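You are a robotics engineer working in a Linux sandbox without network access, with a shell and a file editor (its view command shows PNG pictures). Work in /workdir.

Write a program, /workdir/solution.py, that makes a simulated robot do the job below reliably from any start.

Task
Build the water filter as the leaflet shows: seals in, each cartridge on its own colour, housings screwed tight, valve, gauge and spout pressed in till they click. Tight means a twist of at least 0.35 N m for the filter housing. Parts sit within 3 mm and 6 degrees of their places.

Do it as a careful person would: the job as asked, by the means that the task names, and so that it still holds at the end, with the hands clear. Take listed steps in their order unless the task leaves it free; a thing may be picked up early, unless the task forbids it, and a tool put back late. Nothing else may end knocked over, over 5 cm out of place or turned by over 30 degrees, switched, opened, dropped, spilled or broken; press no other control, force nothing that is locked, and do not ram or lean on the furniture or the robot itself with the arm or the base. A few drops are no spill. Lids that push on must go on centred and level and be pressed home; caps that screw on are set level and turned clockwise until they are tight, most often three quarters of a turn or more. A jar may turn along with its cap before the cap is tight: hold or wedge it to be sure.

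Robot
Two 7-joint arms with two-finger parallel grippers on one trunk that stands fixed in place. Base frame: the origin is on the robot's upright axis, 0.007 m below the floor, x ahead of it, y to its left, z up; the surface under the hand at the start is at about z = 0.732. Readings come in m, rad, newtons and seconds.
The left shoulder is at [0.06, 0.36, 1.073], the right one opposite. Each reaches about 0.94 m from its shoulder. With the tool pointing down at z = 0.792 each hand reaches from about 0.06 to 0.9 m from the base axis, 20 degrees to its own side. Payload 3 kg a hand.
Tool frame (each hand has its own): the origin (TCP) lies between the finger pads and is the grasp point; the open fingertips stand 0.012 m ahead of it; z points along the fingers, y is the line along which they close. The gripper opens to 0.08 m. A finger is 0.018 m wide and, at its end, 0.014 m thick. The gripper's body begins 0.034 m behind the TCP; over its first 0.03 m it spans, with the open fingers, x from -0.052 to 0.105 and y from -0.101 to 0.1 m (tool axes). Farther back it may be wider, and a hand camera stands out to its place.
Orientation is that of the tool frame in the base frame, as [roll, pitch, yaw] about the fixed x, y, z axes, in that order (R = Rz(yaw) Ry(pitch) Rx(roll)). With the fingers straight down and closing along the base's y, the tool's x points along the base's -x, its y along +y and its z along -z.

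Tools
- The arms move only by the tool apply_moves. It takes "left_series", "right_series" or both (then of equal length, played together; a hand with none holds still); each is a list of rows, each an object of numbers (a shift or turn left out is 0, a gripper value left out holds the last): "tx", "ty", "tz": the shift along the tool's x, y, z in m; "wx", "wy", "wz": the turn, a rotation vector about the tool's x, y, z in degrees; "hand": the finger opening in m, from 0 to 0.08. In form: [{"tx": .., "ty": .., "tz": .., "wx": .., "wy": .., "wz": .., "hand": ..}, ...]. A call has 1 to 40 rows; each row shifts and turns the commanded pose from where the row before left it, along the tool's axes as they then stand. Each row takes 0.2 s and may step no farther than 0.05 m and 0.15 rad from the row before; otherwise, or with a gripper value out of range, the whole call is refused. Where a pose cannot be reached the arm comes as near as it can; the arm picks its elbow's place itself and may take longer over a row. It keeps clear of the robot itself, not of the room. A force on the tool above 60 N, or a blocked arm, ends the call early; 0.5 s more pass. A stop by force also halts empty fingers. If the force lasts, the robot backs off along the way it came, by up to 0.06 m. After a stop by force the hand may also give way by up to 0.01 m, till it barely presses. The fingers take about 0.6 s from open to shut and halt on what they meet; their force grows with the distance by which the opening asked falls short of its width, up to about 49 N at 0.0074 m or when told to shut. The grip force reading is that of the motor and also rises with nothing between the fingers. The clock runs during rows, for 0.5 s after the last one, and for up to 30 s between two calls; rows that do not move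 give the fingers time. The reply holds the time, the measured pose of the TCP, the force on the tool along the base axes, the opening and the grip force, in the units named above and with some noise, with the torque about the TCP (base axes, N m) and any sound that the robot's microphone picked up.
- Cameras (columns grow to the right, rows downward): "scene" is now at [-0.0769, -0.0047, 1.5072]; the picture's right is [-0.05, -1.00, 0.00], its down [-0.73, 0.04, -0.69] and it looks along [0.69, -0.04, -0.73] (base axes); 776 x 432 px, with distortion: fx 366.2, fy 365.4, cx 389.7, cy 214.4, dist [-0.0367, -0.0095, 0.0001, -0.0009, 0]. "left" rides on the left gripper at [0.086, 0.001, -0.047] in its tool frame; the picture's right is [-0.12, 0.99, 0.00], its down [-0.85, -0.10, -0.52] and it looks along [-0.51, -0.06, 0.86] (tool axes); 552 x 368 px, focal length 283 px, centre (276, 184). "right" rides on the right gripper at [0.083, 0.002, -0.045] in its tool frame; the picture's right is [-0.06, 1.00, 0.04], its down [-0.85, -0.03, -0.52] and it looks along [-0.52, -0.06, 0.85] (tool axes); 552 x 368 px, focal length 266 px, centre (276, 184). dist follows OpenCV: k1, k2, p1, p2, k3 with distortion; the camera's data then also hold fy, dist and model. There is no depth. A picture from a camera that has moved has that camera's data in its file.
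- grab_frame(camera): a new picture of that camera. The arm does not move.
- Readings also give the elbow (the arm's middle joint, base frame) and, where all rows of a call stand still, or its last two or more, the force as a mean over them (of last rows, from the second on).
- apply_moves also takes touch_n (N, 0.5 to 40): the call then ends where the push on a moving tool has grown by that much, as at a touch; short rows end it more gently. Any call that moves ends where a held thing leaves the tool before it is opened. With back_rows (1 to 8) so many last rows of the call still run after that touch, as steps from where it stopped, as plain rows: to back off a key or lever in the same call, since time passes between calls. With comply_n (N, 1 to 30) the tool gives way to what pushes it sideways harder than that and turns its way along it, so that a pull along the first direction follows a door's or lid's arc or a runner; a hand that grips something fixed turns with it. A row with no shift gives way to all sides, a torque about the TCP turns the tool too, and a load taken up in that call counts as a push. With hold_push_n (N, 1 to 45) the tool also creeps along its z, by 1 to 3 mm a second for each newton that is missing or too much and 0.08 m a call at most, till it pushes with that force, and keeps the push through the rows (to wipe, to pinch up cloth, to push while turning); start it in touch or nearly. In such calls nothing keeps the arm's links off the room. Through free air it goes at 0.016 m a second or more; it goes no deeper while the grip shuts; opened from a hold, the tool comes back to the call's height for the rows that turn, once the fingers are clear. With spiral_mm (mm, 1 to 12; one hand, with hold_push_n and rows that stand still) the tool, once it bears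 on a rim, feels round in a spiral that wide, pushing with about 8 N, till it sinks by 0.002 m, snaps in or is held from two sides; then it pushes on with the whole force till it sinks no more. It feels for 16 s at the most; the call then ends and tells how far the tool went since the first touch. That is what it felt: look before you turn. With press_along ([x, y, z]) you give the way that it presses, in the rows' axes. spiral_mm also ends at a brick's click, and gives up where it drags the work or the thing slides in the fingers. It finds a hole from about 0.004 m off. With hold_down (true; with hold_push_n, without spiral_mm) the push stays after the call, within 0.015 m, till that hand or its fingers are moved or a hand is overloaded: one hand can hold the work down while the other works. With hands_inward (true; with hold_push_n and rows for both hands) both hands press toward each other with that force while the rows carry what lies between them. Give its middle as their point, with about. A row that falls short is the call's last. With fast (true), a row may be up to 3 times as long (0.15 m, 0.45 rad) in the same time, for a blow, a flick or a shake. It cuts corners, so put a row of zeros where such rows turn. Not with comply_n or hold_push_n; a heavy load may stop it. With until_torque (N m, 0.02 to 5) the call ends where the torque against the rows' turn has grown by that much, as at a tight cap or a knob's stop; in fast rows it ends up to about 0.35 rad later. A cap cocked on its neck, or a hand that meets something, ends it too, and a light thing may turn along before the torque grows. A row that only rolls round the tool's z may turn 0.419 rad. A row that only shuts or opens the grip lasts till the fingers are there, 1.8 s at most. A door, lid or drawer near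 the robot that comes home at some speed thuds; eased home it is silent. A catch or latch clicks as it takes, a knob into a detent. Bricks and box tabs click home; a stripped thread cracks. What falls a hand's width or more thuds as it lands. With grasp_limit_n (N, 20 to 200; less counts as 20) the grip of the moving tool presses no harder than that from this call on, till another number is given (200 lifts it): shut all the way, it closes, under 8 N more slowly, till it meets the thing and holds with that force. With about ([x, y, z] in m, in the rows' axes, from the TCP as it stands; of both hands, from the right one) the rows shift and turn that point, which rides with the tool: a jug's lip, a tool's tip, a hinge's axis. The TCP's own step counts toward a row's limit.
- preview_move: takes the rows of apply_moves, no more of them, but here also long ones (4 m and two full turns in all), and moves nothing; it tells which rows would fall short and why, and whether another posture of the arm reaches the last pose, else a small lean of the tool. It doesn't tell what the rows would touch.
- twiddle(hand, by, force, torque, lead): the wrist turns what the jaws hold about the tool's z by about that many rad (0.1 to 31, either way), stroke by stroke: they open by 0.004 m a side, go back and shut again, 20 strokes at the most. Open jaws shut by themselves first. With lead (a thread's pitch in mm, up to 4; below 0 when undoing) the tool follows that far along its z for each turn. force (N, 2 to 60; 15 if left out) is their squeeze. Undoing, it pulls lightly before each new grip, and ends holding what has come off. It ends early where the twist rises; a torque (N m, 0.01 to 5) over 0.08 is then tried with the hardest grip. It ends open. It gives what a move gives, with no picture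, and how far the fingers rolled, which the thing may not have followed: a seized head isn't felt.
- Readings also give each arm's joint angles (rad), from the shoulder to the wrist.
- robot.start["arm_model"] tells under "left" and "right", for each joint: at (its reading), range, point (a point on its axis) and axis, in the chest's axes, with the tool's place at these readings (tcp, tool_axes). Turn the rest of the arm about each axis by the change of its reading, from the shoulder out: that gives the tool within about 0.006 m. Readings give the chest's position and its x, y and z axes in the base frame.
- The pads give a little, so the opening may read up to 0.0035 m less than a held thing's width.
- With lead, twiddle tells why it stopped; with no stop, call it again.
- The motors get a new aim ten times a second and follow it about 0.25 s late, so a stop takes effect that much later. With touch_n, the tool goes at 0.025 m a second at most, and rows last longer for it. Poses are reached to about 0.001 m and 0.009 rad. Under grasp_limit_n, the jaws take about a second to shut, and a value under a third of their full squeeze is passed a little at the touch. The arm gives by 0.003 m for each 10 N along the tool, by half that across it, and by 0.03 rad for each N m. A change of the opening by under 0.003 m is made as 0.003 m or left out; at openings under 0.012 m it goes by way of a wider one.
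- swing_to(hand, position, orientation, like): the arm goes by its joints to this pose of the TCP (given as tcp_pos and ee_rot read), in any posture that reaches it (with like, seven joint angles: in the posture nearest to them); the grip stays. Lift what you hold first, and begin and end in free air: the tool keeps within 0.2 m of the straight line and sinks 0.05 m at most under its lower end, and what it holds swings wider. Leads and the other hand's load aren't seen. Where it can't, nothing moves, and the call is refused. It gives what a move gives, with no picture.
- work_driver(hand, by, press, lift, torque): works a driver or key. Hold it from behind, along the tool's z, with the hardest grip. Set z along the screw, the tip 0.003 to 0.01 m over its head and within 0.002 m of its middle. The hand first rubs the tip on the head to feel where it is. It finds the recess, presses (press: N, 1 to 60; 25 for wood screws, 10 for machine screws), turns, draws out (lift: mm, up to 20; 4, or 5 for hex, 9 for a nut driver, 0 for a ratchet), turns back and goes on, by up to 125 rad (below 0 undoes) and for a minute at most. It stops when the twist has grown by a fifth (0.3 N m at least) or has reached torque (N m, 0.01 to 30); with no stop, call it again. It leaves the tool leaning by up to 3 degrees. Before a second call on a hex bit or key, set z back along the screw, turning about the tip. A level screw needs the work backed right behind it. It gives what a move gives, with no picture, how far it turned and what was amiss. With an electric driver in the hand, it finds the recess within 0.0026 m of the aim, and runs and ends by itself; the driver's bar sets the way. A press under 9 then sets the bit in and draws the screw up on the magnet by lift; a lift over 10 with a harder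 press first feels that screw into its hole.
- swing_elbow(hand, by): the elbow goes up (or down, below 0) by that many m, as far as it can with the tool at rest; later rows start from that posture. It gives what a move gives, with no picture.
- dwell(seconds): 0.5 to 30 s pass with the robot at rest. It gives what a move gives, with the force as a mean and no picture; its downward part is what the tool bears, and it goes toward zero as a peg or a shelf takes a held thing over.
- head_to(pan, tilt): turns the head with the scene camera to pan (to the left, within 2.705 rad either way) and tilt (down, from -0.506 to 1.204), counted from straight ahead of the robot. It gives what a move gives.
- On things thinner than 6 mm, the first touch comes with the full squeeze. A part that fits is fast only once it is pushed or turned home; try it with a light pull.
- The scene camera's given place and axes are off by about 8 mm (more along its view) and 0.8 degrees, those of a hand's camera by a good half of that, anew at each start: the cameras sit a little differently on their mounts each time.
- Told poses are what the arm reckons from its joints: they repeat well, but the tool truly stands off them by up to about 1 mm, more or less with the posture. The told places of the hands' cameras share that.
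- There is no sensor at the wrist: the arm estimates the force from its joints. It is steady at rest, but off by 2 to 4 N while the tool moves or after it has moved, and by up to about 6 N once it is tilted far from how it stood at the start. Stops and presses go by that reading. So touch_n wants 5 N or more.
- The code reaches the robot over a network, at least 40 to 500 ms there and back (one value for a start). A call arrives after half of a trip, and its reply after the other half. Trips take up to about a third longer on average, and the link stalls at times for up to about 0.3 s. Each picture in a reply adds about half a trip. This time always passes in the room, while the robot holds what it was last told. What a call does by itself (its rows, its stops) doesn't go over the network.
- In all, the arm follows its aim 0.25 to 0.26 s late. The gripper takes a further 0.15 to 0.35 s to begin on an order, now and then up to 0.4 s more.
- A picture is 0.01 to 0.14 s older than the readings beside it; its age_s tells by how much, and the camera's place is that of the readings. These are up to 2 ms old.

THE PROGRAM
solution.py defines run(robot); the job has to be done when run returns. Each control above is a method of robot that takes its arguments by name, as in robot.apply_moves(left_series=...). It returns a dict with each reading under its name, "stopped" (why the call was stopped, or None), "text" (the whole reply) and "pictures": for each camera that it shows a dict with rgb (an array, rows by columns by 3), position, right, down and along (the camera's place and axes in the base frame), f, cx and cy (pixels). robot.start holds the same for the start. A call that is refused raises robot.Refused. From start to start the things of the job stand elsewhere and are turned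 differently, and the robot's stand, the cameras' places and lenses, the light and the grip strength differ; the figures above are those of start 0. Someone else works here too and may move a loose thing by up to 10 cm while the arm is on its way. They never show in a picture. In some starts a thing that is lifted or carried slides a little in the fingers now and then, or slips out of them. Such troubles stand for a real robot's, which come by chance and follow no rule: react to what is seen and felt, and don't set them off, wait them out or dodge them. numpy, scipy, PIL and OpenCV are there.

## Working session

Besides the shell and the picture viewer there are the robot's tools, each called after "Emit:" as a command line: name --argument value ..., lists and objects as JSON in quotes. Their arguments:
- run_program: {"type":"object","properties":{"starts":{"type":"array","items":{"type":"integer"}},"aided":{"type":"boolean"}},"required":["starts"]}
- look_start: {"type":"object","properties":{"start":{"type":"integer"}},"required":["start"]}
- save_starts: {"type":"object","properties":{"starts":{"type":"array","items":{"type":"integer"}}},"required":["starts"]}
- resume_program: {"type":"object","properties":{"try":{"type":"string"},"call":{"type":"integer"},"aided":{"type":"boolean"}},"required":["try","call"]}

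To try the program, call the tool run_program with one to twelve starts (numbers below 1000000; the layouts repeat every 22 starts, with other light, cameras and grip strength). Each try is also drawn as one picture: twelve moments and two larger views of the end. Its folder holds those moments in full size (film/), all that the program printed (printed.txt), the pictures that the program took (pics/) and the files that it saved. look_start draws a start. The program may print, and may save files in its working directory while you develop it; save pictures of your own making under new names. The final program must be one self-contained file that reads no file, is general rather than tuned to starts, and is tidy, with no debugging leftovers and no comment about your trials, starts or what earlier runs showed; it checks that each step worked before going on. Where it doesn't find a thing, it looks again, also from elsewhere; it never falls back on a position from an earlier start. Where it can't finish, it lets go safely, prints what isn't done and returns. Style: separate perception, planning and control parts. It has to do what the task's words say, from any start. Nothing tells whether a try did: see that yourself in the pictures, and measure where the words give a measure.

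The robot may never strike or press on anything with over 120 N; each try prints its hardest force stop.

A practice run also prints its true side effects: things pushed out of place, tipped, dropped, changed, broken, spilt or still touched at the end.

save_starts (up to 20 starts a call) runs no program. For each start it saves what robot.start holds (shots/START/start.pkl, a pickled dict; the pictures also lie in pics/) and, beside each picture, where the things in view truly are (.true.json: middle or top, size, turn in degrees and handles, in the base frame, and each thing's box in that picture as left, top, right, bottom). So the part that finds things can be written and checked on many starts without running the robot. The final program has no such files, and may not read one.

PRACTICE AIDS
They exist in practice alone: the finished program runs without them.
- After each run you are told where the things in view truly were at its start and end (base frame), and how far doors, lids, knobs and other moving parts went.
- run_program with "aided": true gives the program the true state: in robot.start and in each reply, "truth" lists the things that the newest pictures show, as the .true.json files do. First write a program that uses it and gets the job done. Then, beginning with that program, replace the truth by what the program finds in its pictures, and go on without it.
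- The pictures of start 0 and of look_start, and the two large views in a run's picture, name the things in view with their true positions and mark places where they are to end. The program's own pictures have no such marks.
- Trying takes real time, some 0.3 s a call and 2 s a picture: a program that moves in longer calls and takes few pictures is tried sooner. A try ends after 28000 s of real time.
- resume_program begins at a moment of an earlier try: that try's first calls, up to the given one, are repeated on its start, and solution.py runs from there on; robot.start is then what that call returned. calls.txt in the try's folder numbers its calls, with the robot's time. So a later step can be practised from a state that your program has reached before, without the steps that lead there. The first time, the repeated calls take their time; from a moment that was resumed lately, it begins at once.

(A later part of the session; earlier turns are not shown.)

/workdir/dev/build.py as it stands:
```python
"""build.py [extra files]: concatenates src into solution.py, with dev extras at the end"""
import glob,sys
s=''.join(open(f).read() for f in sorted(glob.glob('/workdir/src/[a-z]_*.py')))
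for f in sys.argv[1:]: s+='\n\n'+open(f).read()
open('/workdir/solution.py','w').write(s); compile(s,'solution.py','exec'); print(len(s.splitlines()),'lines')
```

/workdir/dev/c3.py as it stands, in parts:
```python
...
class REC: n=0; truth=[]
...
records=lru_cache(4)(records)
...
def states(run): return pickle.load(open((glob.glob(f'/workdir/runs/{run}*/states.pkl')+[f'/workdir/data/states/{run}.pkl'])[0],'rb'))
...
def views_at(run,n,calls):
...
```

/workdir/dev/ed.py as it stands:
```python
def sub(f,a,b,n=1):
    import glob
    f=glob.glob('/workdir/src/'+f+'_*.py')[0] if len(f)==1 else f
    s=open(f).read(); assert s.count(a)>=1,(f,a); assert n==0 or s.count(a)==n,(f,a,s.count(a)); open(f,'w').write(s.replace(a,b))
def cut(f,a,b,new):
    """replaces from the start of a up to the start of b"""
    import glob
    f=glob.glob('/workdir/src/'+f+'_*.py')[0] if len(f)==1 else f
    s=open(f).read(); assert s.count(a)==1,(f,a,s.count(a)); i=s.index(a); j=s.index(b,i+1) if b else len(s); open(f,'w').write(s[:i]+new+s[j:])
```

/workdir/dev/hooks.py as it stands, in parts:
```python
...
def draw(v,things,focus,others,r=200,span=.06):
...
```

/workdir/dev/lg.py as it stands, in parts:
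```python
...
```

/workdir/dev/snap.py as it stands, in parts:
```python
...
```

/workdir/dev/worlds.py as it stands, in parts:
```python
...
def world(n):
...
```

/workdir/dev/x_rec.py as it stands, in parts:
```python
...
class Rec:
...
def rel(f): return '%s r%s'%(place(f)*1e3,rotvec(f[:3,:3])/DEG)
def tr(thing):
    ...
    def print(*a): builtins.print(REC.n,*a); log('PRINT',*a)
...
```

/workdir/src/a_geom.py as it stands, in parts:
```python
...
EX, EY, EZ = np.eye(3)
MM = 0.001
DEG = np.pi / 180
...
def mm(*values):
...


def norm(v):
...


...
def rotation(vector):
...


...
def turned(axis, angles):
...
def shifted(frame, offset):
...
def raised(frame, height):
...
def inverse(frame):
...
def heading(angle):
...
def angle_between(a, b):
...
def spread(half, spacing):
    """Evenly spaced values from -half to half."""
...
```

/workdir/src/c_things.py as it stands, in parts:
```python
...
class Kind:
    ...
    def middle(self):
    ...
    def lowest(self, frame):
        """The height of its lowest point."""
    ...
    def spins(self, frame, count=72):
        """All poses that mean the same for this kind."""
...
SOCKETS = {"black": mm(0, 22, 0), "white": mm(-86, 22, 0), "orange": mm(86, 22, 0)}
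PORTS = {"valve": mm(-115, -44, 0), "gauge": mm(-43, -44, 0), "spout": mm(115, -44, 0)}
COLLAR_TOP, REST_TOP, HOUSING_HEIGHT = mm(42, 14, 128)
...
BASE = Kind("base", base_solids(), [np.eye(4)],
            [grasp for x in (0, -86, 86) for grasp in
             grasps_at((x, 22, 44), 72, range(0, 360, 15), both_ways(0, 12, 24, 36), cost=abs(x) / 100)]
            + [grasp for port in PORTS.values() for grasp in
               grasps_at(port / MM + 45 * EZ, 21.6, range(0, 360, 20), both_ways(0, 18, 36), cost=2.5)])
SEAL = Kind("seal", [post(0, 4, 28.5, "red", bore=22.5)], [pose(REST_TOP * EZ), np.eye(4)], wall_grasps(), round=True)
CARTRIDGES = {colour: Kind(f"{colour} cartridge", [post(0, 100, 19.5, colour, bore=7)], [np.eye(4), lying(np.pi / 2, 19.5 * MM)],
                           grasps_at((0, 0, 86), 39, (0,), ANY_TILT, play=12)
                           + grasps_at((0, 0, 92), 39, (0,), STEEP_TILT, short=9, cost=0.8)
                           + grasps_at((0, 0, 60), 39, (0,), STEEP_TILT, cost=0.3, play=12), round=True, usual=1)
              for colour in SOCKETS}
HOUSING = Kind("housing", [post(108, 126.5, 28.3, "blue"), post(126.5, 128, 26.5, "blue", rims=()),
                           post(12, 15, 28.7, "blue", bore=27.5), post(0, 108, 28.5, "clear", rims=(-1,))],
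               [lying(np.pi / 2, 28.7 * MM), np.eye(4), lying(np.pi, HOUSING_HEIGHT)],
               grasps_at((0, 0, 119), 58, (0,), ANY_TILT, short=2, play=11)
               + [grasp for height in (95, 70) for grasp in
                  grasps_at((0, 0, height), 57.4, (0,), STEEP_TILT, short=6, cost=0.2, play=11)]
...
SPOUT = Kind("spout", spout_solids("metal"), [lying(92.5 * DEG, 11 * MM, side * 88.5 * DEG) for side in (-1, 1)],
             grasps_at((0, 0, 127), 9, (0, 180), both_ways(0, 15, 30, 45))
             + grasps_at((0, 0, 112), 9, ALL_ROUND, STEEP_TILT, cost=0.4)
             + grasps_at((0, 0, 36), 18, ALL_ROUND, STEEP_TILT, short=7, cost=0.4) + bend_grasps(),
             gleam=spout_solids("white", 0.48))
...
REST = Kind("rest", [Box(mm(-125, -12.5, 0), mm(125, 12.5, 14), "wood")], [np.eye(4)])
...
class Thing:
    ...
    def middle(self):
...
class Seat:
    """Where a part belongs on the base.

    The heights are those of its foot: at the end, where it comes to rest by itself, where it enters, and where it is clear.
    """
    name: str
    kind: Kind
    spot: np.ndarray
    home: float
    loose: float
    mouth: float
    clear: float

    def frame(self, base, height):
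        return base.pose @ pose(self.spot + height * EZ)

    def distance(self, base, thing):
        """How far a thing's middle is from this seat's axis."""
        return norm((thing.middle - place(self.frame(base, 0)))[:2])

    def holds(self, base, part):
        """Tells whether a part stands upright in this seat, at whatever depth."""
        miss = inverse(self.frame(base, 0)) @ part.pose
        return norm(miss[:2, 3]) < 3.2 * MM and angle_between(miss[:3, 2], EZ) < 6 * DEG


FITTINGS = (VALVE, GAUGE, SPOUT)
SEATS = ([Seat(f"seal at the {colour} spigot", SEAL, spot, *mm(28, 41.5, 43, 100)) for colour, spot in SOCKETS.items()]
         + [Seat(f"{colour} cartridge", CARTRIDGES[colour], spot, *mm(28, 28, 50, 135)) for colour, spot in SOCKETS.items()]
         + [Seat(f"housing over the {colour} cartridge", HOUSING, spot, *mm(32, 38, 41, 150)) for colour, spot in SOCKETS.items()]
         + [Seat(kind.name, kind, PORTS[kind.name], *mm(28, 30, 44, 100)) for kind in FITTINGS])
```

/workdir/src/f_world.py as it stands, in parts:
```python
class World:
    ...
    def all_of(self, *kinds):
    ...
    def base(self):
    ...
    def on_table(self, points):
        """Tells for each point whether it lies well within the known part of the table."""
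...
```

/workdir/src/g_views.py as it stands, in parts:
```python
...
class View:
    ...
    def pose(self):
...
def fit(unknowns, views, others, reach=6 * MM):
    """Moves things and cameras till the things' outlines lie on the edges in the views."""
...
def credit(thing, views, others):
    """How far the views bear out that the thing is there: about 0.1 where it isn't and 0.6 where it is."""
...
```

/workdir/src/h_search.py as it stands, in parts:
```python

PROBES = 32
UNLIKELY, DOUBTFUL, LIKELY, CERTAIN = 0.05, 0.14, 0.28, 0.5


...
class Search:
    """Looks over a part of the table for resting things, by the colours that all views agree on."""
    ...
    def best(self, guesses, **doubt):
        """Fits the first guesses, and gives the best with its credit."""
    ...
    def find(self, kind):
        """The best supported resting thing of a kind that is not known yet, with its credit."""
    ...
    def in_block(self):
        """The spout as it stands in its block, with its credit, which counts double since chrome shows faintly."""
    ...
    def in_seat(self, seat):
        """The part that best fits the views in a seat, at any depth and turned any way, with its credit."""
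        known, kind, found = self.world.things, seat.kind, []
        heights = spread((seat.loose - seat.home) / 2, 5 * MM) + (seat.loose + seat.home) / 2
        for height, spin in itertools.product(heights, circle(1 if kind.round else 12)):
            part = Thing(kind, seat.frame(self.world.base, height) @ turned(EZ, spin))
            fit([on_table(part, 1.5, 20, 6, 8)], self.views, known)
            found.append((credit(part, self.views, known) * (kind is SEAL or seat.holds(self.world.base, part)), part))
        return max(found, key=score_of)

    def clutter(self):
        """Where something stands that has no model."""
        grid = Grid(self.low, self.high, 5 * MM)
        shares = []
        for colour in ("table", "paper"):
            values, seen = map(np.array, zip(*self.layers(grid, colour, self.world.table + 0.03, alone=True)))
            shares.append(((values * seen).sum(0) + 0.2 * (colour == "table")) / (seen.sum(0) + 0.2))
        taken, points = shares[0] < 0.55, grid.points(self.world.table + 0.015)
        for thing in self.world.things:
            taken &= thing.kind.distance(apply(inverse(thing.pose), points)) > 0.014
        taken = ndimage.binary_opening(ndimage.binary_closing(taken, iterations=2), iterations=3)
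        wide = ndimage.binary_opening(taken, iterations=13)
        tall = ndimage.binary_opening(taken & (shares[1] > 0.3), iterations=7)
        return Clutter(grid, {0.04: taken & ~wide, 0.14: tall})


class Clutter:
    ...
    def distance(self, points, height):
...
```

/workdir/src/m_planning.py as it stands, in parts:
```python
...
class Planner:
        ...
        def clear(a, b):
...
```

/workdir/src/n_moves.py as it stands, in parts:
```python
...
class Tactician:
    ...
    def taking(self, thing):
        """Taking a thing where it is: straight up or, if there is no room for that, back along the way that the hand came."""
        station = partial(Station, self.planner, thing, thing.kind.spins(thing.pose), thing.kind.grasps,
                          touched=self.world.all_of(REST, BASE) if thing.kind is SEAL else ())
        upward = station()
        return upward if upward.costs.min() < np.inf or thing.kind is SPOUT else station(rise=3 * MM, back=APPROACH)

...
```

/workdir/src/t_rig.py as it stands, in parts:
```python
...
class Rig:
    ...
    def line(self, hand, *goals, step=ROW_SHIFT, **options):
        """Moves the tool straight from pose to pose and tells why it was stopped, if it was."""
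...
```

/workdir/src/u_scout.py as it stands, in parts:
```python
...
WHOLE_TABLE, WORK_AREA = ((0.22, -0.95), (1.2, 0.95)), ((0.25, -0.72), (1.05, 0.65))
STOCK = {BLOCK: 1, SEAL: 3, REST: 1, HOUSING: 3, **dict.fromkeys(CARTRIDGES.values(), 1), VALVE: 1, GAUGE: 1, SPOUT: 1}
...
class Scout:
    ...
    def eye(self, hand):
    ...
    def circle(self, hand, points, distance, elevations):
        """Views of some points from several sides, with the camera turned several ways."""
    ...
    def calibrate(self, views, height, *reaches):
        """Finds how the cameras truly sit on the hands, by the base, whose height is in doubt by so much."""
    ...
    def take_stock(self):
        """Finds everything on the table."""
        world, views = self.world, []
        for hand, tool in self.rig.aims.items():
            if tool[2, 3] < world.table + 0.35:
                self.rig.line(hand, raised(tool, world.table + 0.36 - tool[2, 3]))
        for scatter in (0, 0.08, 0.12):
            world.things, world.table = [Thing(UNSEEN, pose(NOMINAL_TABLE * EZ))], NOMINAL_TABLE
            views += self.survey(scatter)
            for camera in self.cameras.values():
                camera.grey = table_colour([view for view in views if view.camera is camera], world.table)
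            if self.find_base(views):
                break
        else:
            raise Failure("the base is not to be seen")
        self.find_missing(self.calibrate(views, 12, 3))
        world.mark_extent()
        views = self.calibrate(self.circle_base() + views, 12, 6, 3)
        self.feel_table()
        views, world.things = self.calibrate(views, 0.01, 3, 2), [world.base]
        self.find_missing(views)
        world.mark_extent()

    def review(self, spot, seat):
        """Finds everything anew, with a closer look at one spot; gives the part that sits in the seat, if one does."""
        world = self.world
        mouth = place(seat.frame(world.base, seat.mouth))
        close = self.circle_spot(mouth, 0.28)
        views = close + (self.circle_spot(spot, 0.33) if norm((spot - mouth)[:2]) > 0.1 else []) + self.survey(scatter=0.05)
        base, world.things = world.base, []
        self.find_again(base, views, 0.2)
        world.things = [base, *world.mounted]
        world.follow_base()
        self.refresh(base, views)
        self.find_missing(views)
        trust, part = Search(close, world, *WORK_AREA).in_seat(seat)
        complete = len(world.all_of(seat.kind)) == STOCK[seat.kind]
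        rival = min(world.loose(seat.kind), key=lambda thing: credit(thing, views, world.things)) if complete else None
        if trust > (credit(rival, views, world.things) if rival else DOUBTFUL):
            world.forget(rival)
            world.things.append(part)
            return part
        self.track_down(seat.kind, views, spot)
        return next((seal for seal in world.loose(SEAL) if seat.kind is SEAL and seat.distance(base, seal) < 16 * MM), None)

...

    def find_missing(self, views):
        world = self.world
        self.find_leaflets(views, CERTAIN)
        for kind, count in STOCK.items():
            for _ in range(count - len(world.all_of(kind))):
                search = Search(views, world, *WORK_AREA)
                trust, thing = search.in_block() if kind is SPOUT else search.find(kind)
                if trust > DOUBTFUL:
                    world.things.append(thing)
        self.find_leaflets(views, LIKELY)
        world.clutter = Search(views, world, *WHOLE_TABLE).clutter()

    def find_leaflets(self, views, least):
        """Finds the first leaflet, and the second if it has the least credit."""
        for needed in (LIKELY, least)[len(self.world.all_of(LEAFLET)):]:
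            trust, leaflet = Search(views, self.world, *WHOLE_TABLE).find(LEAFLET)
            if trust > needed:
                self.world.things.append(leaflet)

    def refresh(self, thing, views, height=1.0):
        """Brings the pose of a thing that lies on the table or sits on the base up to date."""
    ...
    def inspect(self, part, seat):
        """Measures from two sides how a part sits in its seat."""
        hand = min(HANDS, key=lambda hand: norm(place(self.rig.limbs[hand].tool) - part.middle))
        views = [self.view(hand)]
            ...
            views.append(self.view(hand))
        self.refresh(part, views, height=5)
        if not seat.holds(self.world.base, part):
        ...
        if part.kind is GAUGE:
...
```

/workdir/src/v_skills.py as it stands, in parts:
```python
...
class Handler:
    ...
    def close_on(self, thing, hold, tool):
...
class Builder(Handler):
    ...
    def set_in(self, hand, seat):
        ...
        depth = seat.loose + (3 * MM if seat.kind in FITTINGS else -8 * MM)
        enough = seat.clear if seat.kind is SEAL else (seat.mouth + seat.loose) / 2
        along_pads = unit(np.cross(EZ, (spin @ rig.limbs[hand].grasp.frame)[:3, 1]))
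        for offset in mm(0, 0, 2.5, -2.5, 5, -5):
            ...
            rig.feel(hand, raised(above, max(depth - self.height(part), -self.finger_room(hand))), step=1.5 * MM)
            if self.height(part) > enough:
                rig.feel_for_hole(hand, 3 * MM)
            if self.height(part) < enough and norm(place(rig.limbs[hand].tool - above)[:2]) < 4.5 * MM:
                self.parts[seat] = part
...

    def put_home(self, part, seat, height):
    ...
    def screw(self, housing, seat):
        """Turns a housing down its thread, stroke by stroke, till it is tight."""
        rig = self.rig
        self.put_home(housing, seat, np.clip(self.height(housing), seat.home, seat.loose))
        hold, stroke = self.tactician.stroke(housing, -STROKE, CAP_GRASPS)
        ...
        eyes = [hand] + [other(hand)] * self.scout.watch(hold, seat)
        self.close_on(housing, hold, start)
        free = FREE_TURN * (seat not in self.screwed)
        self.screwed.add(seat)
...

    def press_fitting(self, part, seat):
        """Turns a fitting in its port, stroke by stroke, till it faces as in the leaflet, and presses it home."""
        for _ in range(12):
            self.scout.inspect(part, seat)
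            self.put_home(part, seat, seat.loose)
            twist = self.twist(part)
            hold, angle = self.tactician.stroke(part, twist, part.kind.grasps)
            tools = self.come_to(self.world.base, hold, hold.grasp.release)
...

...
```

```bash
cd /workdir; cat > /tmp/g4.py <<'E'
exec(open('/workdir/dev/c3.py').read())
import re
for run in ['038_start6','038_start8','038_start10','038_start31','037_start5','034_start7','033_start22','033_start25']:
    R=records(run); S=states(run); out=[]
    for n in range(2,len(R)-1):
        nm,k,r=R[n]
        if nm=='apply_moves' and n-1 in S and n-2 in S:
            a,b=S[n-2],S[n-1]
            new=[s for s in b['parts'] if s not in a['parts'] and SEATS[s].kind is not SEAL]
            if new and R[n-1][0]=='apply_moves':
                s=new[0]; p=b['things'][b['parts'][s]][1]; base=b['things'][0][1]; m=inverse(base)@p
                out.append('%s %.1f/%.1f'%(SEATS[s].kind.name[:2],m[2,3]*1e3,norm(m[:2,3]-SEATS[s].spot[:2])*1e3))
    print(run,'; '.join(out))
E
OMP_NUM_THREADS=1 python /tmp/g4.py
```

```text
038_start6 bl 27.7/0.7; wh 28.4/0.8; or 27.8/0.6; ho 39.4/2.1; ho 37.5/0.5; ho 37.2/3.3; va 33.0/0.4; ga 32.7/1.4; sp 36.5/1.7
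038_start8 bl 27.4/0.6; wh 27.5/0.5; or 27.6/0.1; ho 37.9/0.9; ho 36.6/0.4; ho 37.8/1.3; va 31.9/0.6; ga 32.9/0.3; sp 32.7/0.4
038_start10 bl 27.9/0.5; wh 28.6/0.7; or 28.0/0.2; ho 37.4/0.5; ho 36.6/1.1; ho 37.6/0.1; va 31.8/0.5; ga 32.7/0.5; sp 32.4/0.3
038_start31 bl 27.7/0.5; wh 27.9/0.6; or 27.8/0.4; ho 37.8/0.2; ho 37.4/0.5; ho 37.7/0.5; va 33.0/0.5; ga 32.9/1.5; sp 31.7/1.1
037_start5 bl 27.8/0.3; wh 28.3/0.9; or 27.7/0.4; ho 36.7/1.9; ho 36.4/0.9; ho 36.2/2.9; sp 33.4/0.8; va 28.9/2.4; ga 32.9/1.0
034_start7 bl 28.1/0.7; wh 29.5/0.4; or 28.1/0.0; ho 37.7/5.2; ho 37.4/0.3; ho 36.8/0.7; va 32.4/0.3; ga 32.6/0.3; sp 32.0/1.0
033_start22 bl 28.1/1.0; wh 27.5/0.5; or 27.7/0.7; ho 37.6/1.2; ho 36.5/0.4; ho 36.6/0.5; va 31.8/1.8; ga 33.0/0.2; sp 31.8/0.4
033_start25 bl 27.4/1.4; wh 26.5/0.5; or 28.0/0.3; ho 37.4/0.6; ho 36.6/1.8; ho 35.7/0.2; va 27.5/1.7; ga 32.8/0.2; sp 32.1/0.3
```

```bash
cd /workdir; cat > /tmp/e.py <<'E'
exec(open('/workdir/dev/ed.py').read())
sub('c','''    The heights are those of its foot: at the end, where it comes to rest by itself, where it enters, and where it is clear.
''','''    The heights are those of its foot: at the end, at rest by itself, surely inside, at the entry, and clear of everything.
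''')
sub('c','''    loose: float
    mouth: float''','''    loose: float
    inside: float
    mouth: float''')
sub('c','''    def holds(self, base, part):
        """Tells whether a part stands upright in this seat, at whatever depth."""
        miss = inverse(self.frame(base, 0)) @ part.pose
        return norm(miss[:2, 3]) < 3.2 * MM and angle_between(miss[:3, 2], EZ) < 6 * DEG
''','''    def holds(self, base, part, leeway=1.0):
        """Tells whether a part stands upright in this seat, at whatever depth."""
        miss = inverse(self.frame(base, 0)) @ part.pose
        return norm(miss[:2, 3]) < 3.2 * MM * leeway and angle_between(miss[:3, 2], EZ) < 6 * DEG * leeway
''')
cut('c','SEATS = (',None,'''SEATS = [*(Seat(f"seal at the {colour} spigot", SEAL, spot, *mm(28, 41.5, 100, 43, 100)) for colour, spot in SOCKETS.items()),
         *(Seat(f"{colour} cartridge", CARTRIDGES[colour], spot, *mm(28, 28, 39, 50, 135)) for colour, spot in SOCKETS.items()),
         *(Seat(f"housing at the {colour} spigot", HOUSING, spot, *mm(32, 38, 38.5, 41, 150)) for colour, spot in SOCKETS.items()),
         *(Seat(kind.name, kind, PORTS[kind.name], *mm(28, 30, 36, 44, 100)) for kind in FITTINGS)]
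''')
sub('v','''        enough = seat.clear if seat.kind is SEAL else (seat.mouth + seat.loose) / 2
''','')
sub('v','> enough:','> seat.inside:')
sub('v','< enough and','< seat.inside and')
cut('h','''        """The part that best fits the views in a seat''','''    def clutter''','''        """The part that best fits the views in a seat, at any depth, turned any way or cocked, with its credit."""
        known, kind, found = self.world.things, seat.kind, []
        heights = spread((seat.loose - seat.home) / 2, 5 * MM) + (seat.loose + seat.home) / 2
        for height, turn in itertools.product(heights, COCKED if kind is HOUSING else turned(EZ, circle(1 if kind.round else 12))):
            part = Thing(kind, seat.frame(self.world.base, height) @ turn)
            fit([on_table(part, 1.5, 20, 6, 8)], self.views, known)
            found.append((credit(part, self.views, known) * (kind is SEAL or seat.holds(self.world.base, part, 2)), part))
        return max(found, key=score_of)

''')
sub('h','''PROBES = 32
''','''PROBES = 32
COCKED = [np.eye(4), *pose(axes=rotation(8 * DEG * heading(circle(8))))]
''')
sub('n','''        station = partial(Station, self.planner, thing, thing.kind.spins(thing.pose), thing.kind.grasps,
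                          touched=self.world.all_of(REST, BASE) if thing.kind is SEAL else ())''','''        under = REST if thing.middle[2] < self.world.table + REST_TOP + 6 * MM else BASE
        station = partial(Station, self.planner, thing, thing.kind.spins(thing.pose), thing.kind.grasps,
                          touched=self.world.all_of(REST, under) if thing.kind is SEAL else ())''')
sub('v','''        rig = self.rig
        self.put_home(housing, seat, np.clip''','''        rig, lean = self.rig, housing.pose[:3, 2] * (1, 1, 0)
        self.put_home(housing, seat, np.clip''')
sub('v','''        self.close_on(housing, hold, start)
''','''        if norm(lean) > 4.5 * DEG:
            self.close_on(housing, hold, shifted(start, HOUSING_HEIGHT * lean))
            rig.line(hand, raised(start, 5 * MM), start, step=3 * MM)
        else:
            self.close_on(housing, hold, start)
''')
E
python /tmp/e.py; cat > /tmp/g2.py <<'E'
exec(open('/workdir/dev/c3.py').read())
b,V=views_at('038_start6',305,range(272,306)); w=b.world; V=V[:3]
w.things=[t for t in w.things if not (t.kind is HOUSING and SEATS[6].distance(w.base,t)<.03)]
REC.truth=V[0].truth; t0=time.time(); trust,t=Search(V,w,*WORK_AREA).in_seat(SEATS[6]); print(trust,rel(inverse(w.base.pose)@t.pose),tr(t),time.time()-t0)
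cv2.imwrite('/workdir/dev/a.png',np.hstack([draw(v,[t],t.middle,w.things,span=.09) for v in V]))
E
OMP_NUM_THREADS=1 python /tmp/g2.py; python dev/lg.py 038_start10 350 410 200 'PRINT|found hou|reloc|===|pick'; python dev/lg.py 038_start10 0 60 200 'found hou'; python dev/lg.py 038_start10 640 700 250 'PRINT|refresh spout|in_seat|heard'
```

```text
0.5054969906913033 [-0.62 19.11 35.38] r[-9.1   0.11 -0.08] TE [-0.11  0.05  0.32] yaw 62.0 tilt 9 3.0837182998657227
366 ===== housing over the orange cartridge
366 PRINT housing over the orange cartridge: no housing can be seen
403 found housing 0.39 [943.3 -206.1 746.0]
410 found housing 0.40 [944.7 -206.2 746.0]
410 found housing 0.40 [944.7 -206.2 746.0]
410 relocate housing moved [1.4 -.04 .00] 0.3deg TE [-1.9 -.23 -.00] yaw -105.0 tilt 90
410 ===== housing over the orange cartridge
410 pick ['right tilt 54 w58 cost 4.0', None]
25 found housing 0.32 [697.4 155.8 789.6]
25 found housing 0.27 [774.0 -135.6 748.0]
25 found housing 0.07 [770.6 -166.6 776.9]
25 found housing 0.30 [942.5 -206.3 748.0]
47 found housing 0.40 [696.4 155.5 787.7]
47 found housing 0.28 [775.3 -135.1 746.0]
47 found housing 0.08 [931.8 -227.2 746.0]
47 found housing 0.05 [922.4 -189.6 774.9]
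648 refresh spout moved [.43 -.12 -3.1] 0.4deg sup 0.60 like 0.67 [115.2 -44.0 29.4] r[.10 .88 -1.4] TE [-1.1 -.34 -.30] yaw -14.0 tilt 0
658 r rows1 p[685.9 -55.6 872.6] F[2.1 -2.4 18.2] T[0.08 0.43 0.17] w9.0 ['heard: snap']
665 refresh spout moved [-1.8 .14 -7.2] 2.1deg sup 0.58 like 0.64 [110.9 -43.8 20.9] r[.22 2.0 -.59] TE [.95 -.74 7.8] yaw -13.0 tilt 0
665 PRINT spout: the spout stands askew
696 in_seat 0.42 [115.1 -43.8 28.4] r[.16 .23 -.99] TE [-.43 .08 -.63] yaw -13.0 tilt 0
699 refresh spout moved [.63 .23 -.45] 1.0deg sup 0.56 like 0.71 [115.9 -44.1 26.4] r[-.36 -.26 -1.9] TE [-.67 -.34 1.1] yaw -13.0 tilt 0
700 PRINT The water filter is built.
700 PRINT real 1673 cpu 214
```

View /workdir/dev/a.png

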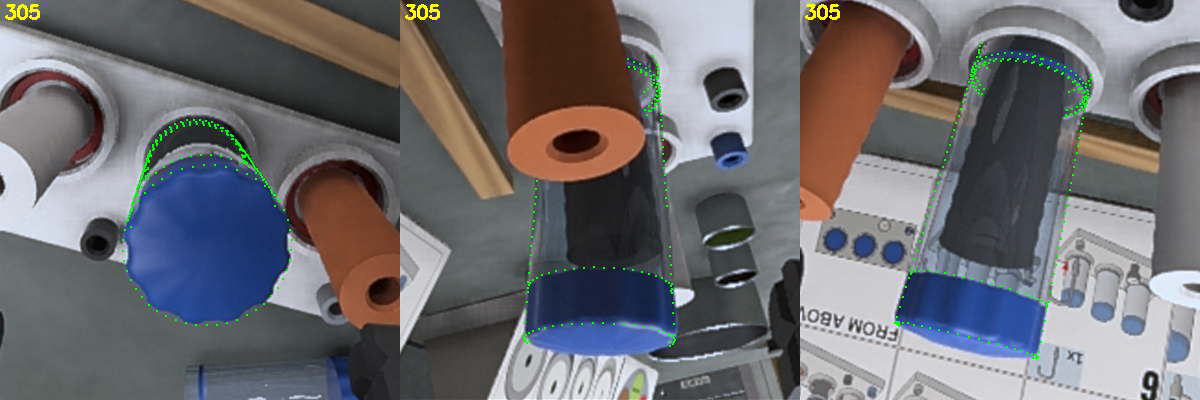

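```bash
cd /workdir; cat > /tmp/e.py <<'E'
exec(open('/workdir/dev/ed.py').read())
cut('u','''    def find_missing''','''    def find_leaflets''','''    def find_missing(self, views, earlier=()):
        """Finds what is not known; the places of things seen earlier are tried too."""
        world = self.world
        self.find_leaflets(views, CERTAIN)
        for kind, count in STOCK.items():
            for _ in range(count - len(world.all_of(kind))):
                search = Search(views, world, *WORK_AREA)
                unmoved = search.best([(1, replace(thing)) for thing in earlier if thing.kind is kind])
                trust, thing = max(search.in_block() if kind is SPOUT else search.find(kind), unmoved, key=score_of)
                if trust > DOUBTFUL:
                    world.things.append(thing)
        self.find_leaflets(views, LIKELY)
        world.clutter = Search(views, world, *WHOLE_TABLE).clutter()

''')
sub('u','''        views, world.things = self.calibrate(views, 0.01, 3, 2), [world.base]
        self.find_missing(views)
''','''        views, earlier, world.things = self.calibrate(views, 0.01, 3, 2), world.things, [world.base]
        self.find_missing(views, earlier)
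''')
sub('u','''        base, world.things = world.base, []
''','''        earlier = [thing for thing in world.things if thing.kind.lowest(thing.pose) < world.table + REST_TOP + 3 * MM]
        base, world.things = world.base, []
''')
sub('u','''        self.refresh(base, views)
        self.find_missing(views)
''','''        self.refresh(base, views)
        self.find_missing(views, earlier)
''')
sub('u','self.refresh(part, views, height=5)','self.refresh(part, views, height=0.1 if part.kind is SPOUT else 5)')
sub('v','''        for _ in range(12):
            self.scout.inspect''','''        self.put_home(part, seat, seat.loose)
        for _ in range(12):
            self.scout.inspect''')
E
python /tmp/e.py; python dev/lint.py | tail; python dev/build.py dev/x_rec.py
```

```text
unused local line step
unused local circle_base points
unused local make_reachable kinds
arity 433 self.limits.mean(1)
arity 1821 self.standing_cost(base, ways[:, 2:], 6 * MM, 30 * MM, self.world.mounted).mean(1)
arity 902 self.balanced.mean(-1)
arity 1153 green.reshape(marks.shape[:-1]).mean(-1)
arity 1325 balls[:, 3].mean()
arity 1347 kind.mark.balls()[:, :3].mean(0)
[]
2749 lines
```

Emit:
run_program --starts '[11,12,14,15,17,20,21,19]' --aided true

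```text
start 11: the program ran to its end; ended at 1818 s after 823 calls; force stops 0; side effects: none; picture: runs/039_start11/film.png
truly, at the start (base frame, m): filter base middle [0.531, 0.077, 0.742], turned -12.0 degrees; red seal middle [0.753, 0.214, 0.733], turned 3.0 degrees; white sediment cartridge middle [0.799, 0.107, 0.767], turned -126.0 degrees; red seal middle [0.732, 0.138, 0.733], turned -43.0 degrees; black carbon cartridge middle [0.71, -0.115, 0.767], turned 96.0 degrees; red seal middle [0.713, 0.048, 0.733], turned -172.0 degrees; orange mineral cartridge middle [0.725, 0.329, 0.767], turned 117.0 degrees; filter housing middle [0.508, -0.11, 0.746], turned 108.0 degrees; filter housing middle [0.526, 0.294, 0.781], turned 175.0 degrees; filter housing middle [0.868, -0.174, 0.746], turned 32.0 degrees; inlet valve middle [0.523, -0.047, 0.725], turned -162.0 degrees; pressure gauge middle [0.772, -0.191, 0.73], turned -127.0 degrees; swan neck spout middle [0.682, -0.29, 0.8], turned -125.0 degrees; cardamom cup middle [0.549, 0.466, 0.734], turned 49.0 degrees; fittings block middle [0.643, -0.224, 0.728], turned -125.0 degrees; chilli cup middle [0.655, 0.453, 0.734], turned -27.0 degrees
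truly, at the end (base frame, m): filter base middle [0.529, 0.075, 0.742], turned -12.0 degrees; white sediment cartridge middle [0.449, 0.112, 0.795], turned 46.0 degrees; black carbon cartridge middle [0.532, 0.095, 0.795], turned 121.0 degrees; orange mineral cartridge middle [0.617, 0.078, 0.795], turned 80.0 degrees; filter housing middle [0.449, 0.113, 0.813], turned -180.0 degrees; filter housing middle [0.617, 0.079, 0.813], turned 143.0 degrees; filter housing middle [0.533, 0.096, 0.813], turned 149.0 degrees; inlet valve middle [0.4, 0.056, 0.772], turned -12.0 degrees; pressure gauge middle [0.478, 0.04, 0.767], turned -12.0 degrees; swan neck spout middle [0.66, 0.003, 0.823], turned -11.0 degrees
138 seal at the black spigot: the seal does not go down
409 housing at the white spigot: the housing is not where it was
823 The water filter is built.
823 real 2380 cpu 282

start 12: the program ran to its end; ended at 2444 s after 1283 calls; force stops 0; side effects: none; picture: runs/039_start12/film.png
truly, at the start (base frame, m): filter base middle [0.449, -0.042, 0.759], turned -93.0 degrees; red seal middle [0.801, 0.113, 0.75], turned -12.0 degrees; white sediment cartridge middle [0.604, 0.183, 0.784], turned -81.0 degrees; red seal middle [0.762, 0.03, 0.75], turned -13.0 degrees; black carbon cartridge middle [0.771, -0.267, 0.784], turned -88.0 degrees; red seal middle [0.725, -0.038, 0.75], turned 144.0 degrees; orange mineral cartridge middle [0.67, 0.09, 0.784], turned 166.0 degrees; filter housing middle [0.49, -0.325, 0.762], turned -129.0 degrees; filter housing middle [0.672, -0.233, 0.762], turned -170.0 degrees; filter housing middle [0.718, 0.19, 0.798], turned -176.0 degrees; inlet valve middle [0.657, -0.093, 0.741], turned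 -98.0 degrees; pressure gauge middle [0.557, -0.273, 0.746], turned -140.0 degrees; swan neck spout middle [0.735, -0.445, 0.816], turned -90.0 degrees; cardamom cup middle [0.574, 0.275, 0.751], turned 44.0 degrees; fittings block middle [0.665, -0.414, 0.745], turned -90.0 degrees; mustard seed cup middle [0.608, 0.391, 0.751], turned -73.0 degrees
truly, at the end (base frame, m): filter base middle [0.446, -0.042, 0.759], turned -92.0 degrees; white sediment cartridge middle [0.471, 0.043, 0.812], turned -94.0 degrees; black carbon cartridge middle [0.468, -0.043, 0.812], turned -55.0 degrees; orange mineral cartridge middle [0.465, -0.129, 0.812], turned 134.0 degrees; filter housing middle [0.468, -0.043, 0.83], turned -59.0 degrees; filter housing middle [0.472, 0.043, 0.83], turned -83.0 degrees; filter housing middle [0.465, -0.129, 0.83], turned 140.0 degrees; inlet valve middle [0.407, 0.082, 0.788], turned -94.0 degrees; pressure gauge middle [0.404, 0.003, 0.784], turned -92.0 degrees; swan neck spout middle [0.426, -0.245, 0.753], turned -20.0 degrees
675 spout: the spout is not where it was
771 spout: the spout is not where it was
916 spout: the spout is not where it was
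1018 spout: the spout is not where it was
1087 spout: no spout can be seen
1154 spout: no spout can be seen
1216 spout: no spout can be seen
1282 spout: no spout can be seen
1282 Stopped: the spout could not be fitted.
1283 Not done: spout.
1283 real 3169 cpu 430

start 14: the program ran to its end; ended at 1511 s after 797 calls; force stops 0; side effects: none; picture: runs/039_start14/film.png
truly, at the start (base frame, m): filter base middle [0.495, -0.025, 0.76], turned -55.0 degrees; red seal middle [0.762, 0.092, 0.751], turned -174.0 degrees; white sediment cartridge middle [0.647, 0.204, 0.785], turned -59.0 degrees; red seal middle [0.777, 0.003, 0.751], turned 18.0 degrees; black carbon cartridge middle [0.745, 0.171, 0.785], turned 155.0 degrees; red seal middle [0.797, -0.083, 0.751], turned -145.0 degrees; orange mineral cartridge middle [0.597, -0.238, 0.785], turned -178.0 degrees; filter housing middle [0.523, 0.199, 0.799], turned 174.0 degrees; filter housing middle [0.687, -0.185, 0.763], turned -9.0 degrees; filter housing middle [0.663, -0.448, 0.763], turned -151.0 degrees; inlet valve middle [0.781, -0.197, 0.743], turned 64.0 degrees; pressure gauge middle [0.481, -0.26, 0.748], turned 2.0 degrees; swan neck spout middle [0.792, -0.353, 0.818], turned -92.0 degrees; fittings block middle [0.723, -0.32, 0.746], turned -92.0 degrees; cardamom cup middle [0.54, 0.342, 0.752], turned 9.0 degrees; chilli cup middle [0.633, 0.317, 0.752], turned -72.0 degrees
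truly, at the end (base frame, m): filter base middle [0.54, 0.034, 0.76], turned -54.0 degrees; red seal middle [0.559, 0.046, 0.765], turned -87.0 degrees; white sediment cartridge middle [0.508, 0.116, 0.813], turned -83.0 degrees; red seal middle [0.609, -0.023, 0.765], turned 125.0 degrees; black carbon cartridge middle [0.558, 0.046, 0.813], turned 126.0 degrees; orange mineral cartridge middle [0.608, -0.023, 0.813], turned -153.0 degrees; filter housing middle [0.608, -0.023, 0.831], turned 144.0 degrees; filter housing middle [0.507, 0.116, 0.831], turned 20.0 degrees; filter housing middle [0.558, 0.047, 0.831], turned -111.0 degrees; inlet valve middle [0.432, 0.107, 0.789], turned -55.0 degrees; pressure gauge middle [0.479, 0.043, 0.785], turned -55.0 degrees; swan neck spout middle [0.588, -0.107, 0.841], turned -54.0 degrees
526 valve: the valve is not properly between the fingers
797 The water filter is built.
797 real 2236 cpu 309

start 15: the program did not end by itself; ended at 687 s after 381 calls; force stops 1, the hardest at 60 N; side effects: none; picture: runs/039_start15/film.png
truly, at the start (base frame, m): filter base middle [0.543, 0.058, 0.754], turned 18.0 degrees; red seal middle [0.742, 0.064, 0.745], turned -33.0 degrees; white sediment cartridge middle [0.586, 0.277, 0.779], turned -166.0 degrees; red seal middle [0.745, -0.012, 0.745], turned -165.0 degrees; black carbon cartridge middle [0.561, 0.192, 0.779], turned 76.0 degrees; red seal middle [0.744, -0.105, 0.745], turned -167.0 degrees; orange mineral cartridge middle [0.686, 0.246, 0.779], turned -83.0 degrees; filter housing middle [0.595, -0.102, 0.757], turned 99.0 degrees; filter housing middle [0.461, -0.284, 0.757], turned 48.0 degrees; filter housing middle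 [0.739, -0.196, 0.757], turned 73.0 degrees; inlet valve middle [0.686, -0.36, 0.737], turned 43.0 degrees; pressure gauge middle [0.569, -0.202, 0.742], turned -44.0 degrees; swan neck spout middle [0.767, -0.318, 0.812], turned -93.0 degrees; fittings block middle [0.698, -0.284, 0.74], turned -93.0 degrees; cardamom cup middle [0.54, 0.336, 0.746], turned -1.0 degrees; chilli cup middle [0.629, 0.366, 0.746], turned 7.0 degrees
truly, at the end (base frame, m): filter base middle [0.54, 0.059, 0.754], turned 19.0 degrees; white sediment cartridge middle [0.451, 0.053, 0.807], turned 163.0 degrees; black carbon cartridge middle [0.533, 0.081, 0.807], turned 60.0 degrees; red seal middle [0.452, 0.054, 0.759], turned -55.0 degrees; orange mineral cartridge middle [0.614, 0.107, 0.807], turned -101.0 degrees; filter housing middle [0.452, 0.053, 0.831], turned 174.0 degrees; filter housing middle [0.461, -0.284, 0.757], turned 48.0 degrees; filter housing middle [0.533, 0.08, 0.825], turned -172.0 degrees; inlet valve middle [0.686, -0.36, 0.737], turned 43.0 degrees; pressure gauge middle [0.569, -0.202, 0.742], turned -44.0 degrees; swan neck spout middle [0.767, -0.318, 0.812], turned -93.0 degrees; cardamom cup middle [0.54, 0.336, 0.746], turned -1.0 degrees; seal rest middle [0.74, -0.013, 0.736], turned -89.0 degrees; chilli cup middle [0.629, 0.366, 0.746], turned 7.0 degrees; mustard seed cup middle [0.554, 0.431, 0.746], turned -105.0 degrees
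97 seal at the white spigot: the seal slipped out of the fingers

start 17: the program ran to its end; ended at 2278 s after 888 calls; force stops 0; side effects: none; picture: runs/039_start17/film.png
truly, at the start (base frame, m): filter base middle [0.681, 0.189, 0.752], turned -84.0 degrees; red seal middle [0.786, 0.301, 0.743], turned 29.0 degrees; white sediment cartridge middle [0.825, 0.477, 0.777], turned 7.0 degrees; red seal middle [0.795, 0.223, 0.743], turned 166.0 degrees; black carbon cartridge middle [0.437, 0.286, 0.777], turned -145.0 degrees; red seal middle [0.798, 0.135, 0.743], turned -9.0 degrees; orange mineral cartridge middle [0.616, 0.382, 0.777], turned 32.0 degrees; filter housing middle [0.626, -0.044, 0.755], turned 58.0 degrees; filter housing middle [0.493, 0.114, 0.755], turned 157.0 degrees; filter housing middle [0.503, -0.059, 0.755], turned 18.0 degrees; inlet valve middle [0.864, -0.227, 0.735], turned 56.0 degrees; pressure gauge middle [0.789, -0.002, 0.74], turned -56.0 degrees; swan neck spout middle [0.905, -0.093, 0.81], turned -69.0 degrees; cardamom cup middle [0.564, 0.46, 0.744], turned 24.0 degrees; mustard seed cup middle [0.532, 0.549, 0.744], turned -90.0 degrees; chilli cup middle [0.668, 0.496, 0.744], turned 4.0 degrees
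truly, at the end (base frame, m): filter base middle [0.68, 0.189, 0.752], turned -85.0 degrees; white sediment cartridge middle [0.694, 0.276, 0.805], turned -13.0 degrees; black carbon cartridge middle [0.702, 0.191, 0.805], turned 34.0 degrees; orange mineral cartridge middle [0.71, 0.105, 0.805], turned -7.0 degrees; filter housing middle [0.71, 0.105, 0.823], turned -162.0 degrees; filter housing middle [0.694, 0.276, 0.823], turned -21.0 degrees; filter housing middle [0.702, 0.191, 0.823], turned 144.0 degrees; inlet valve middle [0.738, -0.148, 0.74], turned -109.0 degrees; pressure gauge middle [0.785, -0.005, 0.74], turned -92.0 degrees; swan neck spout middle [0.651, 0.043, 0.834], turned -83.0 degrees
288 housing at the white spigot: the housing slipped out of the fingers
515 valve: the valve slipped out of the fingers
602 valve: no valve can be taken
646 valve: no valve can be taken
697 valve: no valve can be taken
741 valve: no valve can be taken
791 valve: no valve can be taken
841 valve: no valve can be taken
886 valve: no valve can be taken
886 Stopped: the valve could not be fitted.
888 Not done: valve, gauge, spout.
888 real 2966 cpu 745

start 20: the program ran to its end; ended at 1361 s after 738 calls; force stops 0; side effects: none; picture: runs/039_start20/film.png
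truly, at the start (base frame, m): filter base middle [0.878, -0.162, 0.749], turned -77.0 degrees; red seal middle [0.545, -0.316, 0.74], turned 177.0 degrees; white sediment cartridge middle [0.521, -0.41, 0.774], turned 55.0 degrees; red seal middle [0.54, -0.234, 0.74], turned 15.0 degrees; black carbon cartridge middle [0.637, -0.295, 0.774], turned -179.0 degrees; red seal middle [0.529, -0.151, 0.74], turned -167.0 degrees; orange mineral cartridge middle [0.702, -0.17, 0.774], turned 78.0 degrees; filter housing middle [0.753, 0.065, 0.752], turned 174.0 degrees; filter housing middle [0.632, -0.068, 0.752], turned 39.0 degrees; filter housing middle [0.383, 0.087, 0.752], turned -117.0 degrees; inlet valve middle [0.485, -0.037, 0.732], turned -55.0 degrees; pressure gauge middle [0.674, 0.193, 0.737], turned -111.0 degrees; swan neck spout middle [0.497, 0.077, 0.807], turned 110.0 degrees; fittings block middle [0.574, 0.072, 0.735], turned 110.0 degrees; turmeric cup middle [0.533, -0.495, 0.741], turned 17.0 degrees; chilli cup middle [0.62, -0.512, 0.741], turned 138.0 degrees
truly, at the end (base frame, m): filter base middle [0.807, -0.315, 0.749], turned -82.0 degrees; white sediment cartridge middle [0.818, -0.227, 0.802], turned 74.0 degrees; black carbon cartridge middle [0.829, -0.312, 0.802], turned 170.0 degrees; orange mineral cartridge middle [0.841, -0.397, 0.802], turned 61.0 degrees; filter housing middle [0.841, -0.397, 0.82], turned -32.0 degrees; filter housing middle [0.817, -0.227, 0.82], turned 51.0 degrees; filter housing middle [0.829, -0.312, 0.82], turned 116.0 degrees; inlet valve middle [0.747, -0.2, 0.779], turned -84.0 degrees; pressure gauge middle [0.758, -0.279, 0.774], turned -82.0 degrees; swan neck spout middle [0.783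, -0.463, 0.83], turned -82.0 degrees
738 The water filter is built.
738 real 1895 cpu 212

start 21: the program did not end by itself; ended at 544 s after 263 calls; force stops 0; side effects: none; picture: runs/039_start21/film.png
truly, at the start (base frame, m): filter base middle [0.429, 0.058, 0.75], turned 79.0 degrees; red seal middle [0.747, 0.113, 0.741], turned 165.0 degrees; white sediment cartridge middle [0.659, 0.273, 0.775], turned 3.0 degrees; red seal middle [0.748, 0.031, 0.741], turned 17.0 degrees; black carbon cartridge middle [0.536, 0.274, 0.775], turned -173.0 degrees; red seal middle [0.74, -0.055, 0.741], turned -167.0 degrees; orange mineral cartridge middle [0.756, 0.233, 0.775], turned 49.0 degrees; filter housing middle [0.603, 0.144, 0.753], turned -155.0 degrees; filter housing middle [0.391, -0.2, 0.753], turned -55.0 degrees; filter housing middle [0.59, 0.025, 0.753], turned 41.0 degrees; inlet valve middle [0.505, -0.333, 0.732], turned -68.0 degrees; pressure gauge middle [0.548, -0.171, 0.737], turned -173.0 degrees; swan neck spout middle [0.774, -0.233, 0.807], turned -112.0 degrees; cardamom cup middle [0.555, 0.348, 0.742], turned 55.0 degrees; fittings block middle [0.72, -0.178, 0.736], turned -112.0 degrees; mustard seed cup middle [0.519, 0.434, 0.742], turned -68.0 degrees
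truly, at the end (base frame, m): filter base middle [0.426, 0.058, 0.75], turned 80.0 degrees; red seal middle [0.405, 0.063, 0.755], turned 21.0 degrees; white sediment cartridge middle [0.388, -0.023, 0.803], turned -43.0 degrees; red seal middle [0.388, -0.023, 0.755], turned -80.0 degrees; black carbon cartridge middle [0.405, 0.062, 0.803], turned -108.0 degrees; red seal middle [0.421, 0.146, 0.755], turned 18.0 degrees; orange mineral cartridge middle [0.42, 0.146, 0.803], turned -116.0 degrees; filter housing middle [0.404, 0.062, 0.827], turned -41.0 degrees; filter housing middle [0.59, 0.025, 0.753], turned 41.0 degrees; inlet valve middle [0.505, -0.333, 0.732], turned -68.0 degrees; pressure gauge middle [0.548, -0.171, 0.738], turned -173.0 degrees; cardamom cup middle [0.555, 0.348, 0.742], turned 55.0 degrees; mustard seed cup middle [0.519, 0.434, 0.742], turned -68.0 degrees; fittings block middle [0.72, -0.178, 0.736], turned -112.0 degrees

start 19: the program ran to its end; ended at 1374 s after 708 calls; force stops 0; side effects: none; picture: runs/039_start19/film.png
truly, at the start (base frame, m): filter base middle [0.758, -0.08, 0.744], turned 118.0 degrees; red seal middle [0.617, -0.175, 0.735], turned 22.0 degrees; white sediment cartridge middle [0.764, -0.267, 0.769], turned 164.0 degrees; red seal middle [0.602, -0.101, 0.735], turned 7.0 degrees; black carbon cartridge middle [0.878, 0.036, 0.769], turned 151.0 degrees; red seal middle [0.583, -0.01, 0.735], turned -153.0 degrees; orange mineral cartridge middle [0.68, -0.3, 0.769], turned -179.0 degrees; filter housing middle [0.688, 0.13, 0.747], turned 107.0 degrees; filter housing middle [0.927, 0.124, 0.747], turned -92.0 degrees; filter housing middle [0.527, 0.352,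 0.747], turned 106.0 degrees; inlet valve middle [0.861, 0.223, 0.727], turned -118.0 degrees; pressure gauge middle [0.57, 0.107, 0.732], turned 18.0 degrees; swan neck spout middle [0.547, 0.245, 0.802], turned 95.0 degrees; leaflet middle [0.465, -0.153, 0.852], turned 99.0 degrees; fittings block middle [0.62, 0.22, 0.73], turned 95.0 degrees; seal rest middle [0.601, -0.096, 0.726], turned 103.0 degrees
truly, at the end (base frame, m): filter base middle [0.804, 0.082, 0.744], turned 120.0 degrees; white sediment cartridge middle [0.829, -0.003, 0.797], turned -175.0 degrees; black carbon cartridge middle [0.786, 0.071, 0.797], turned 133.0 degrees; orange mineral cartridge middle [0.743, 0.145, 0.797], turned -154.0 degrees; filter housing middle [0.742, 0.145, 0.815], turned -23.0 degrees; filter housing middle [0.785, 0.071, 0.816], turned 66.0 degrees; filter housing middle [0.829, -0.004, 0.815], turned 54.0 degrees; inlet valve middle [0.861, 0.223, 0.727], turned -118.0 degrees; pressure gauge middle [0.57, 0.107, 0.732], turned 18.0 degrees; swan neck spout middle [0.547, 0.245, 0.802], turned 95.0 degrees; kitchen towel middle [0.334, -0.802, 0.855], its own corners [[0.261, -0.908, 0.855], [0.435, -0.877, 0.855], [0.405, -0.702, 0.855], [0.231, -0.733, 0.855]], 100% lying open
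463 valve: the base is not where it was
496 valve: the base is not where it was
531 valve: the base is not where it was
566 valve: the base is not where it was
601 valve: the base is not where it was
637 valve: the base is not where it was
672 valve: the base is not where it was
707 valve: the base is not where it was
707 Stopped: the valve could not be fitted.
708 Not done: valve, gauge, spout.
708 real 1895 cpu 269
```

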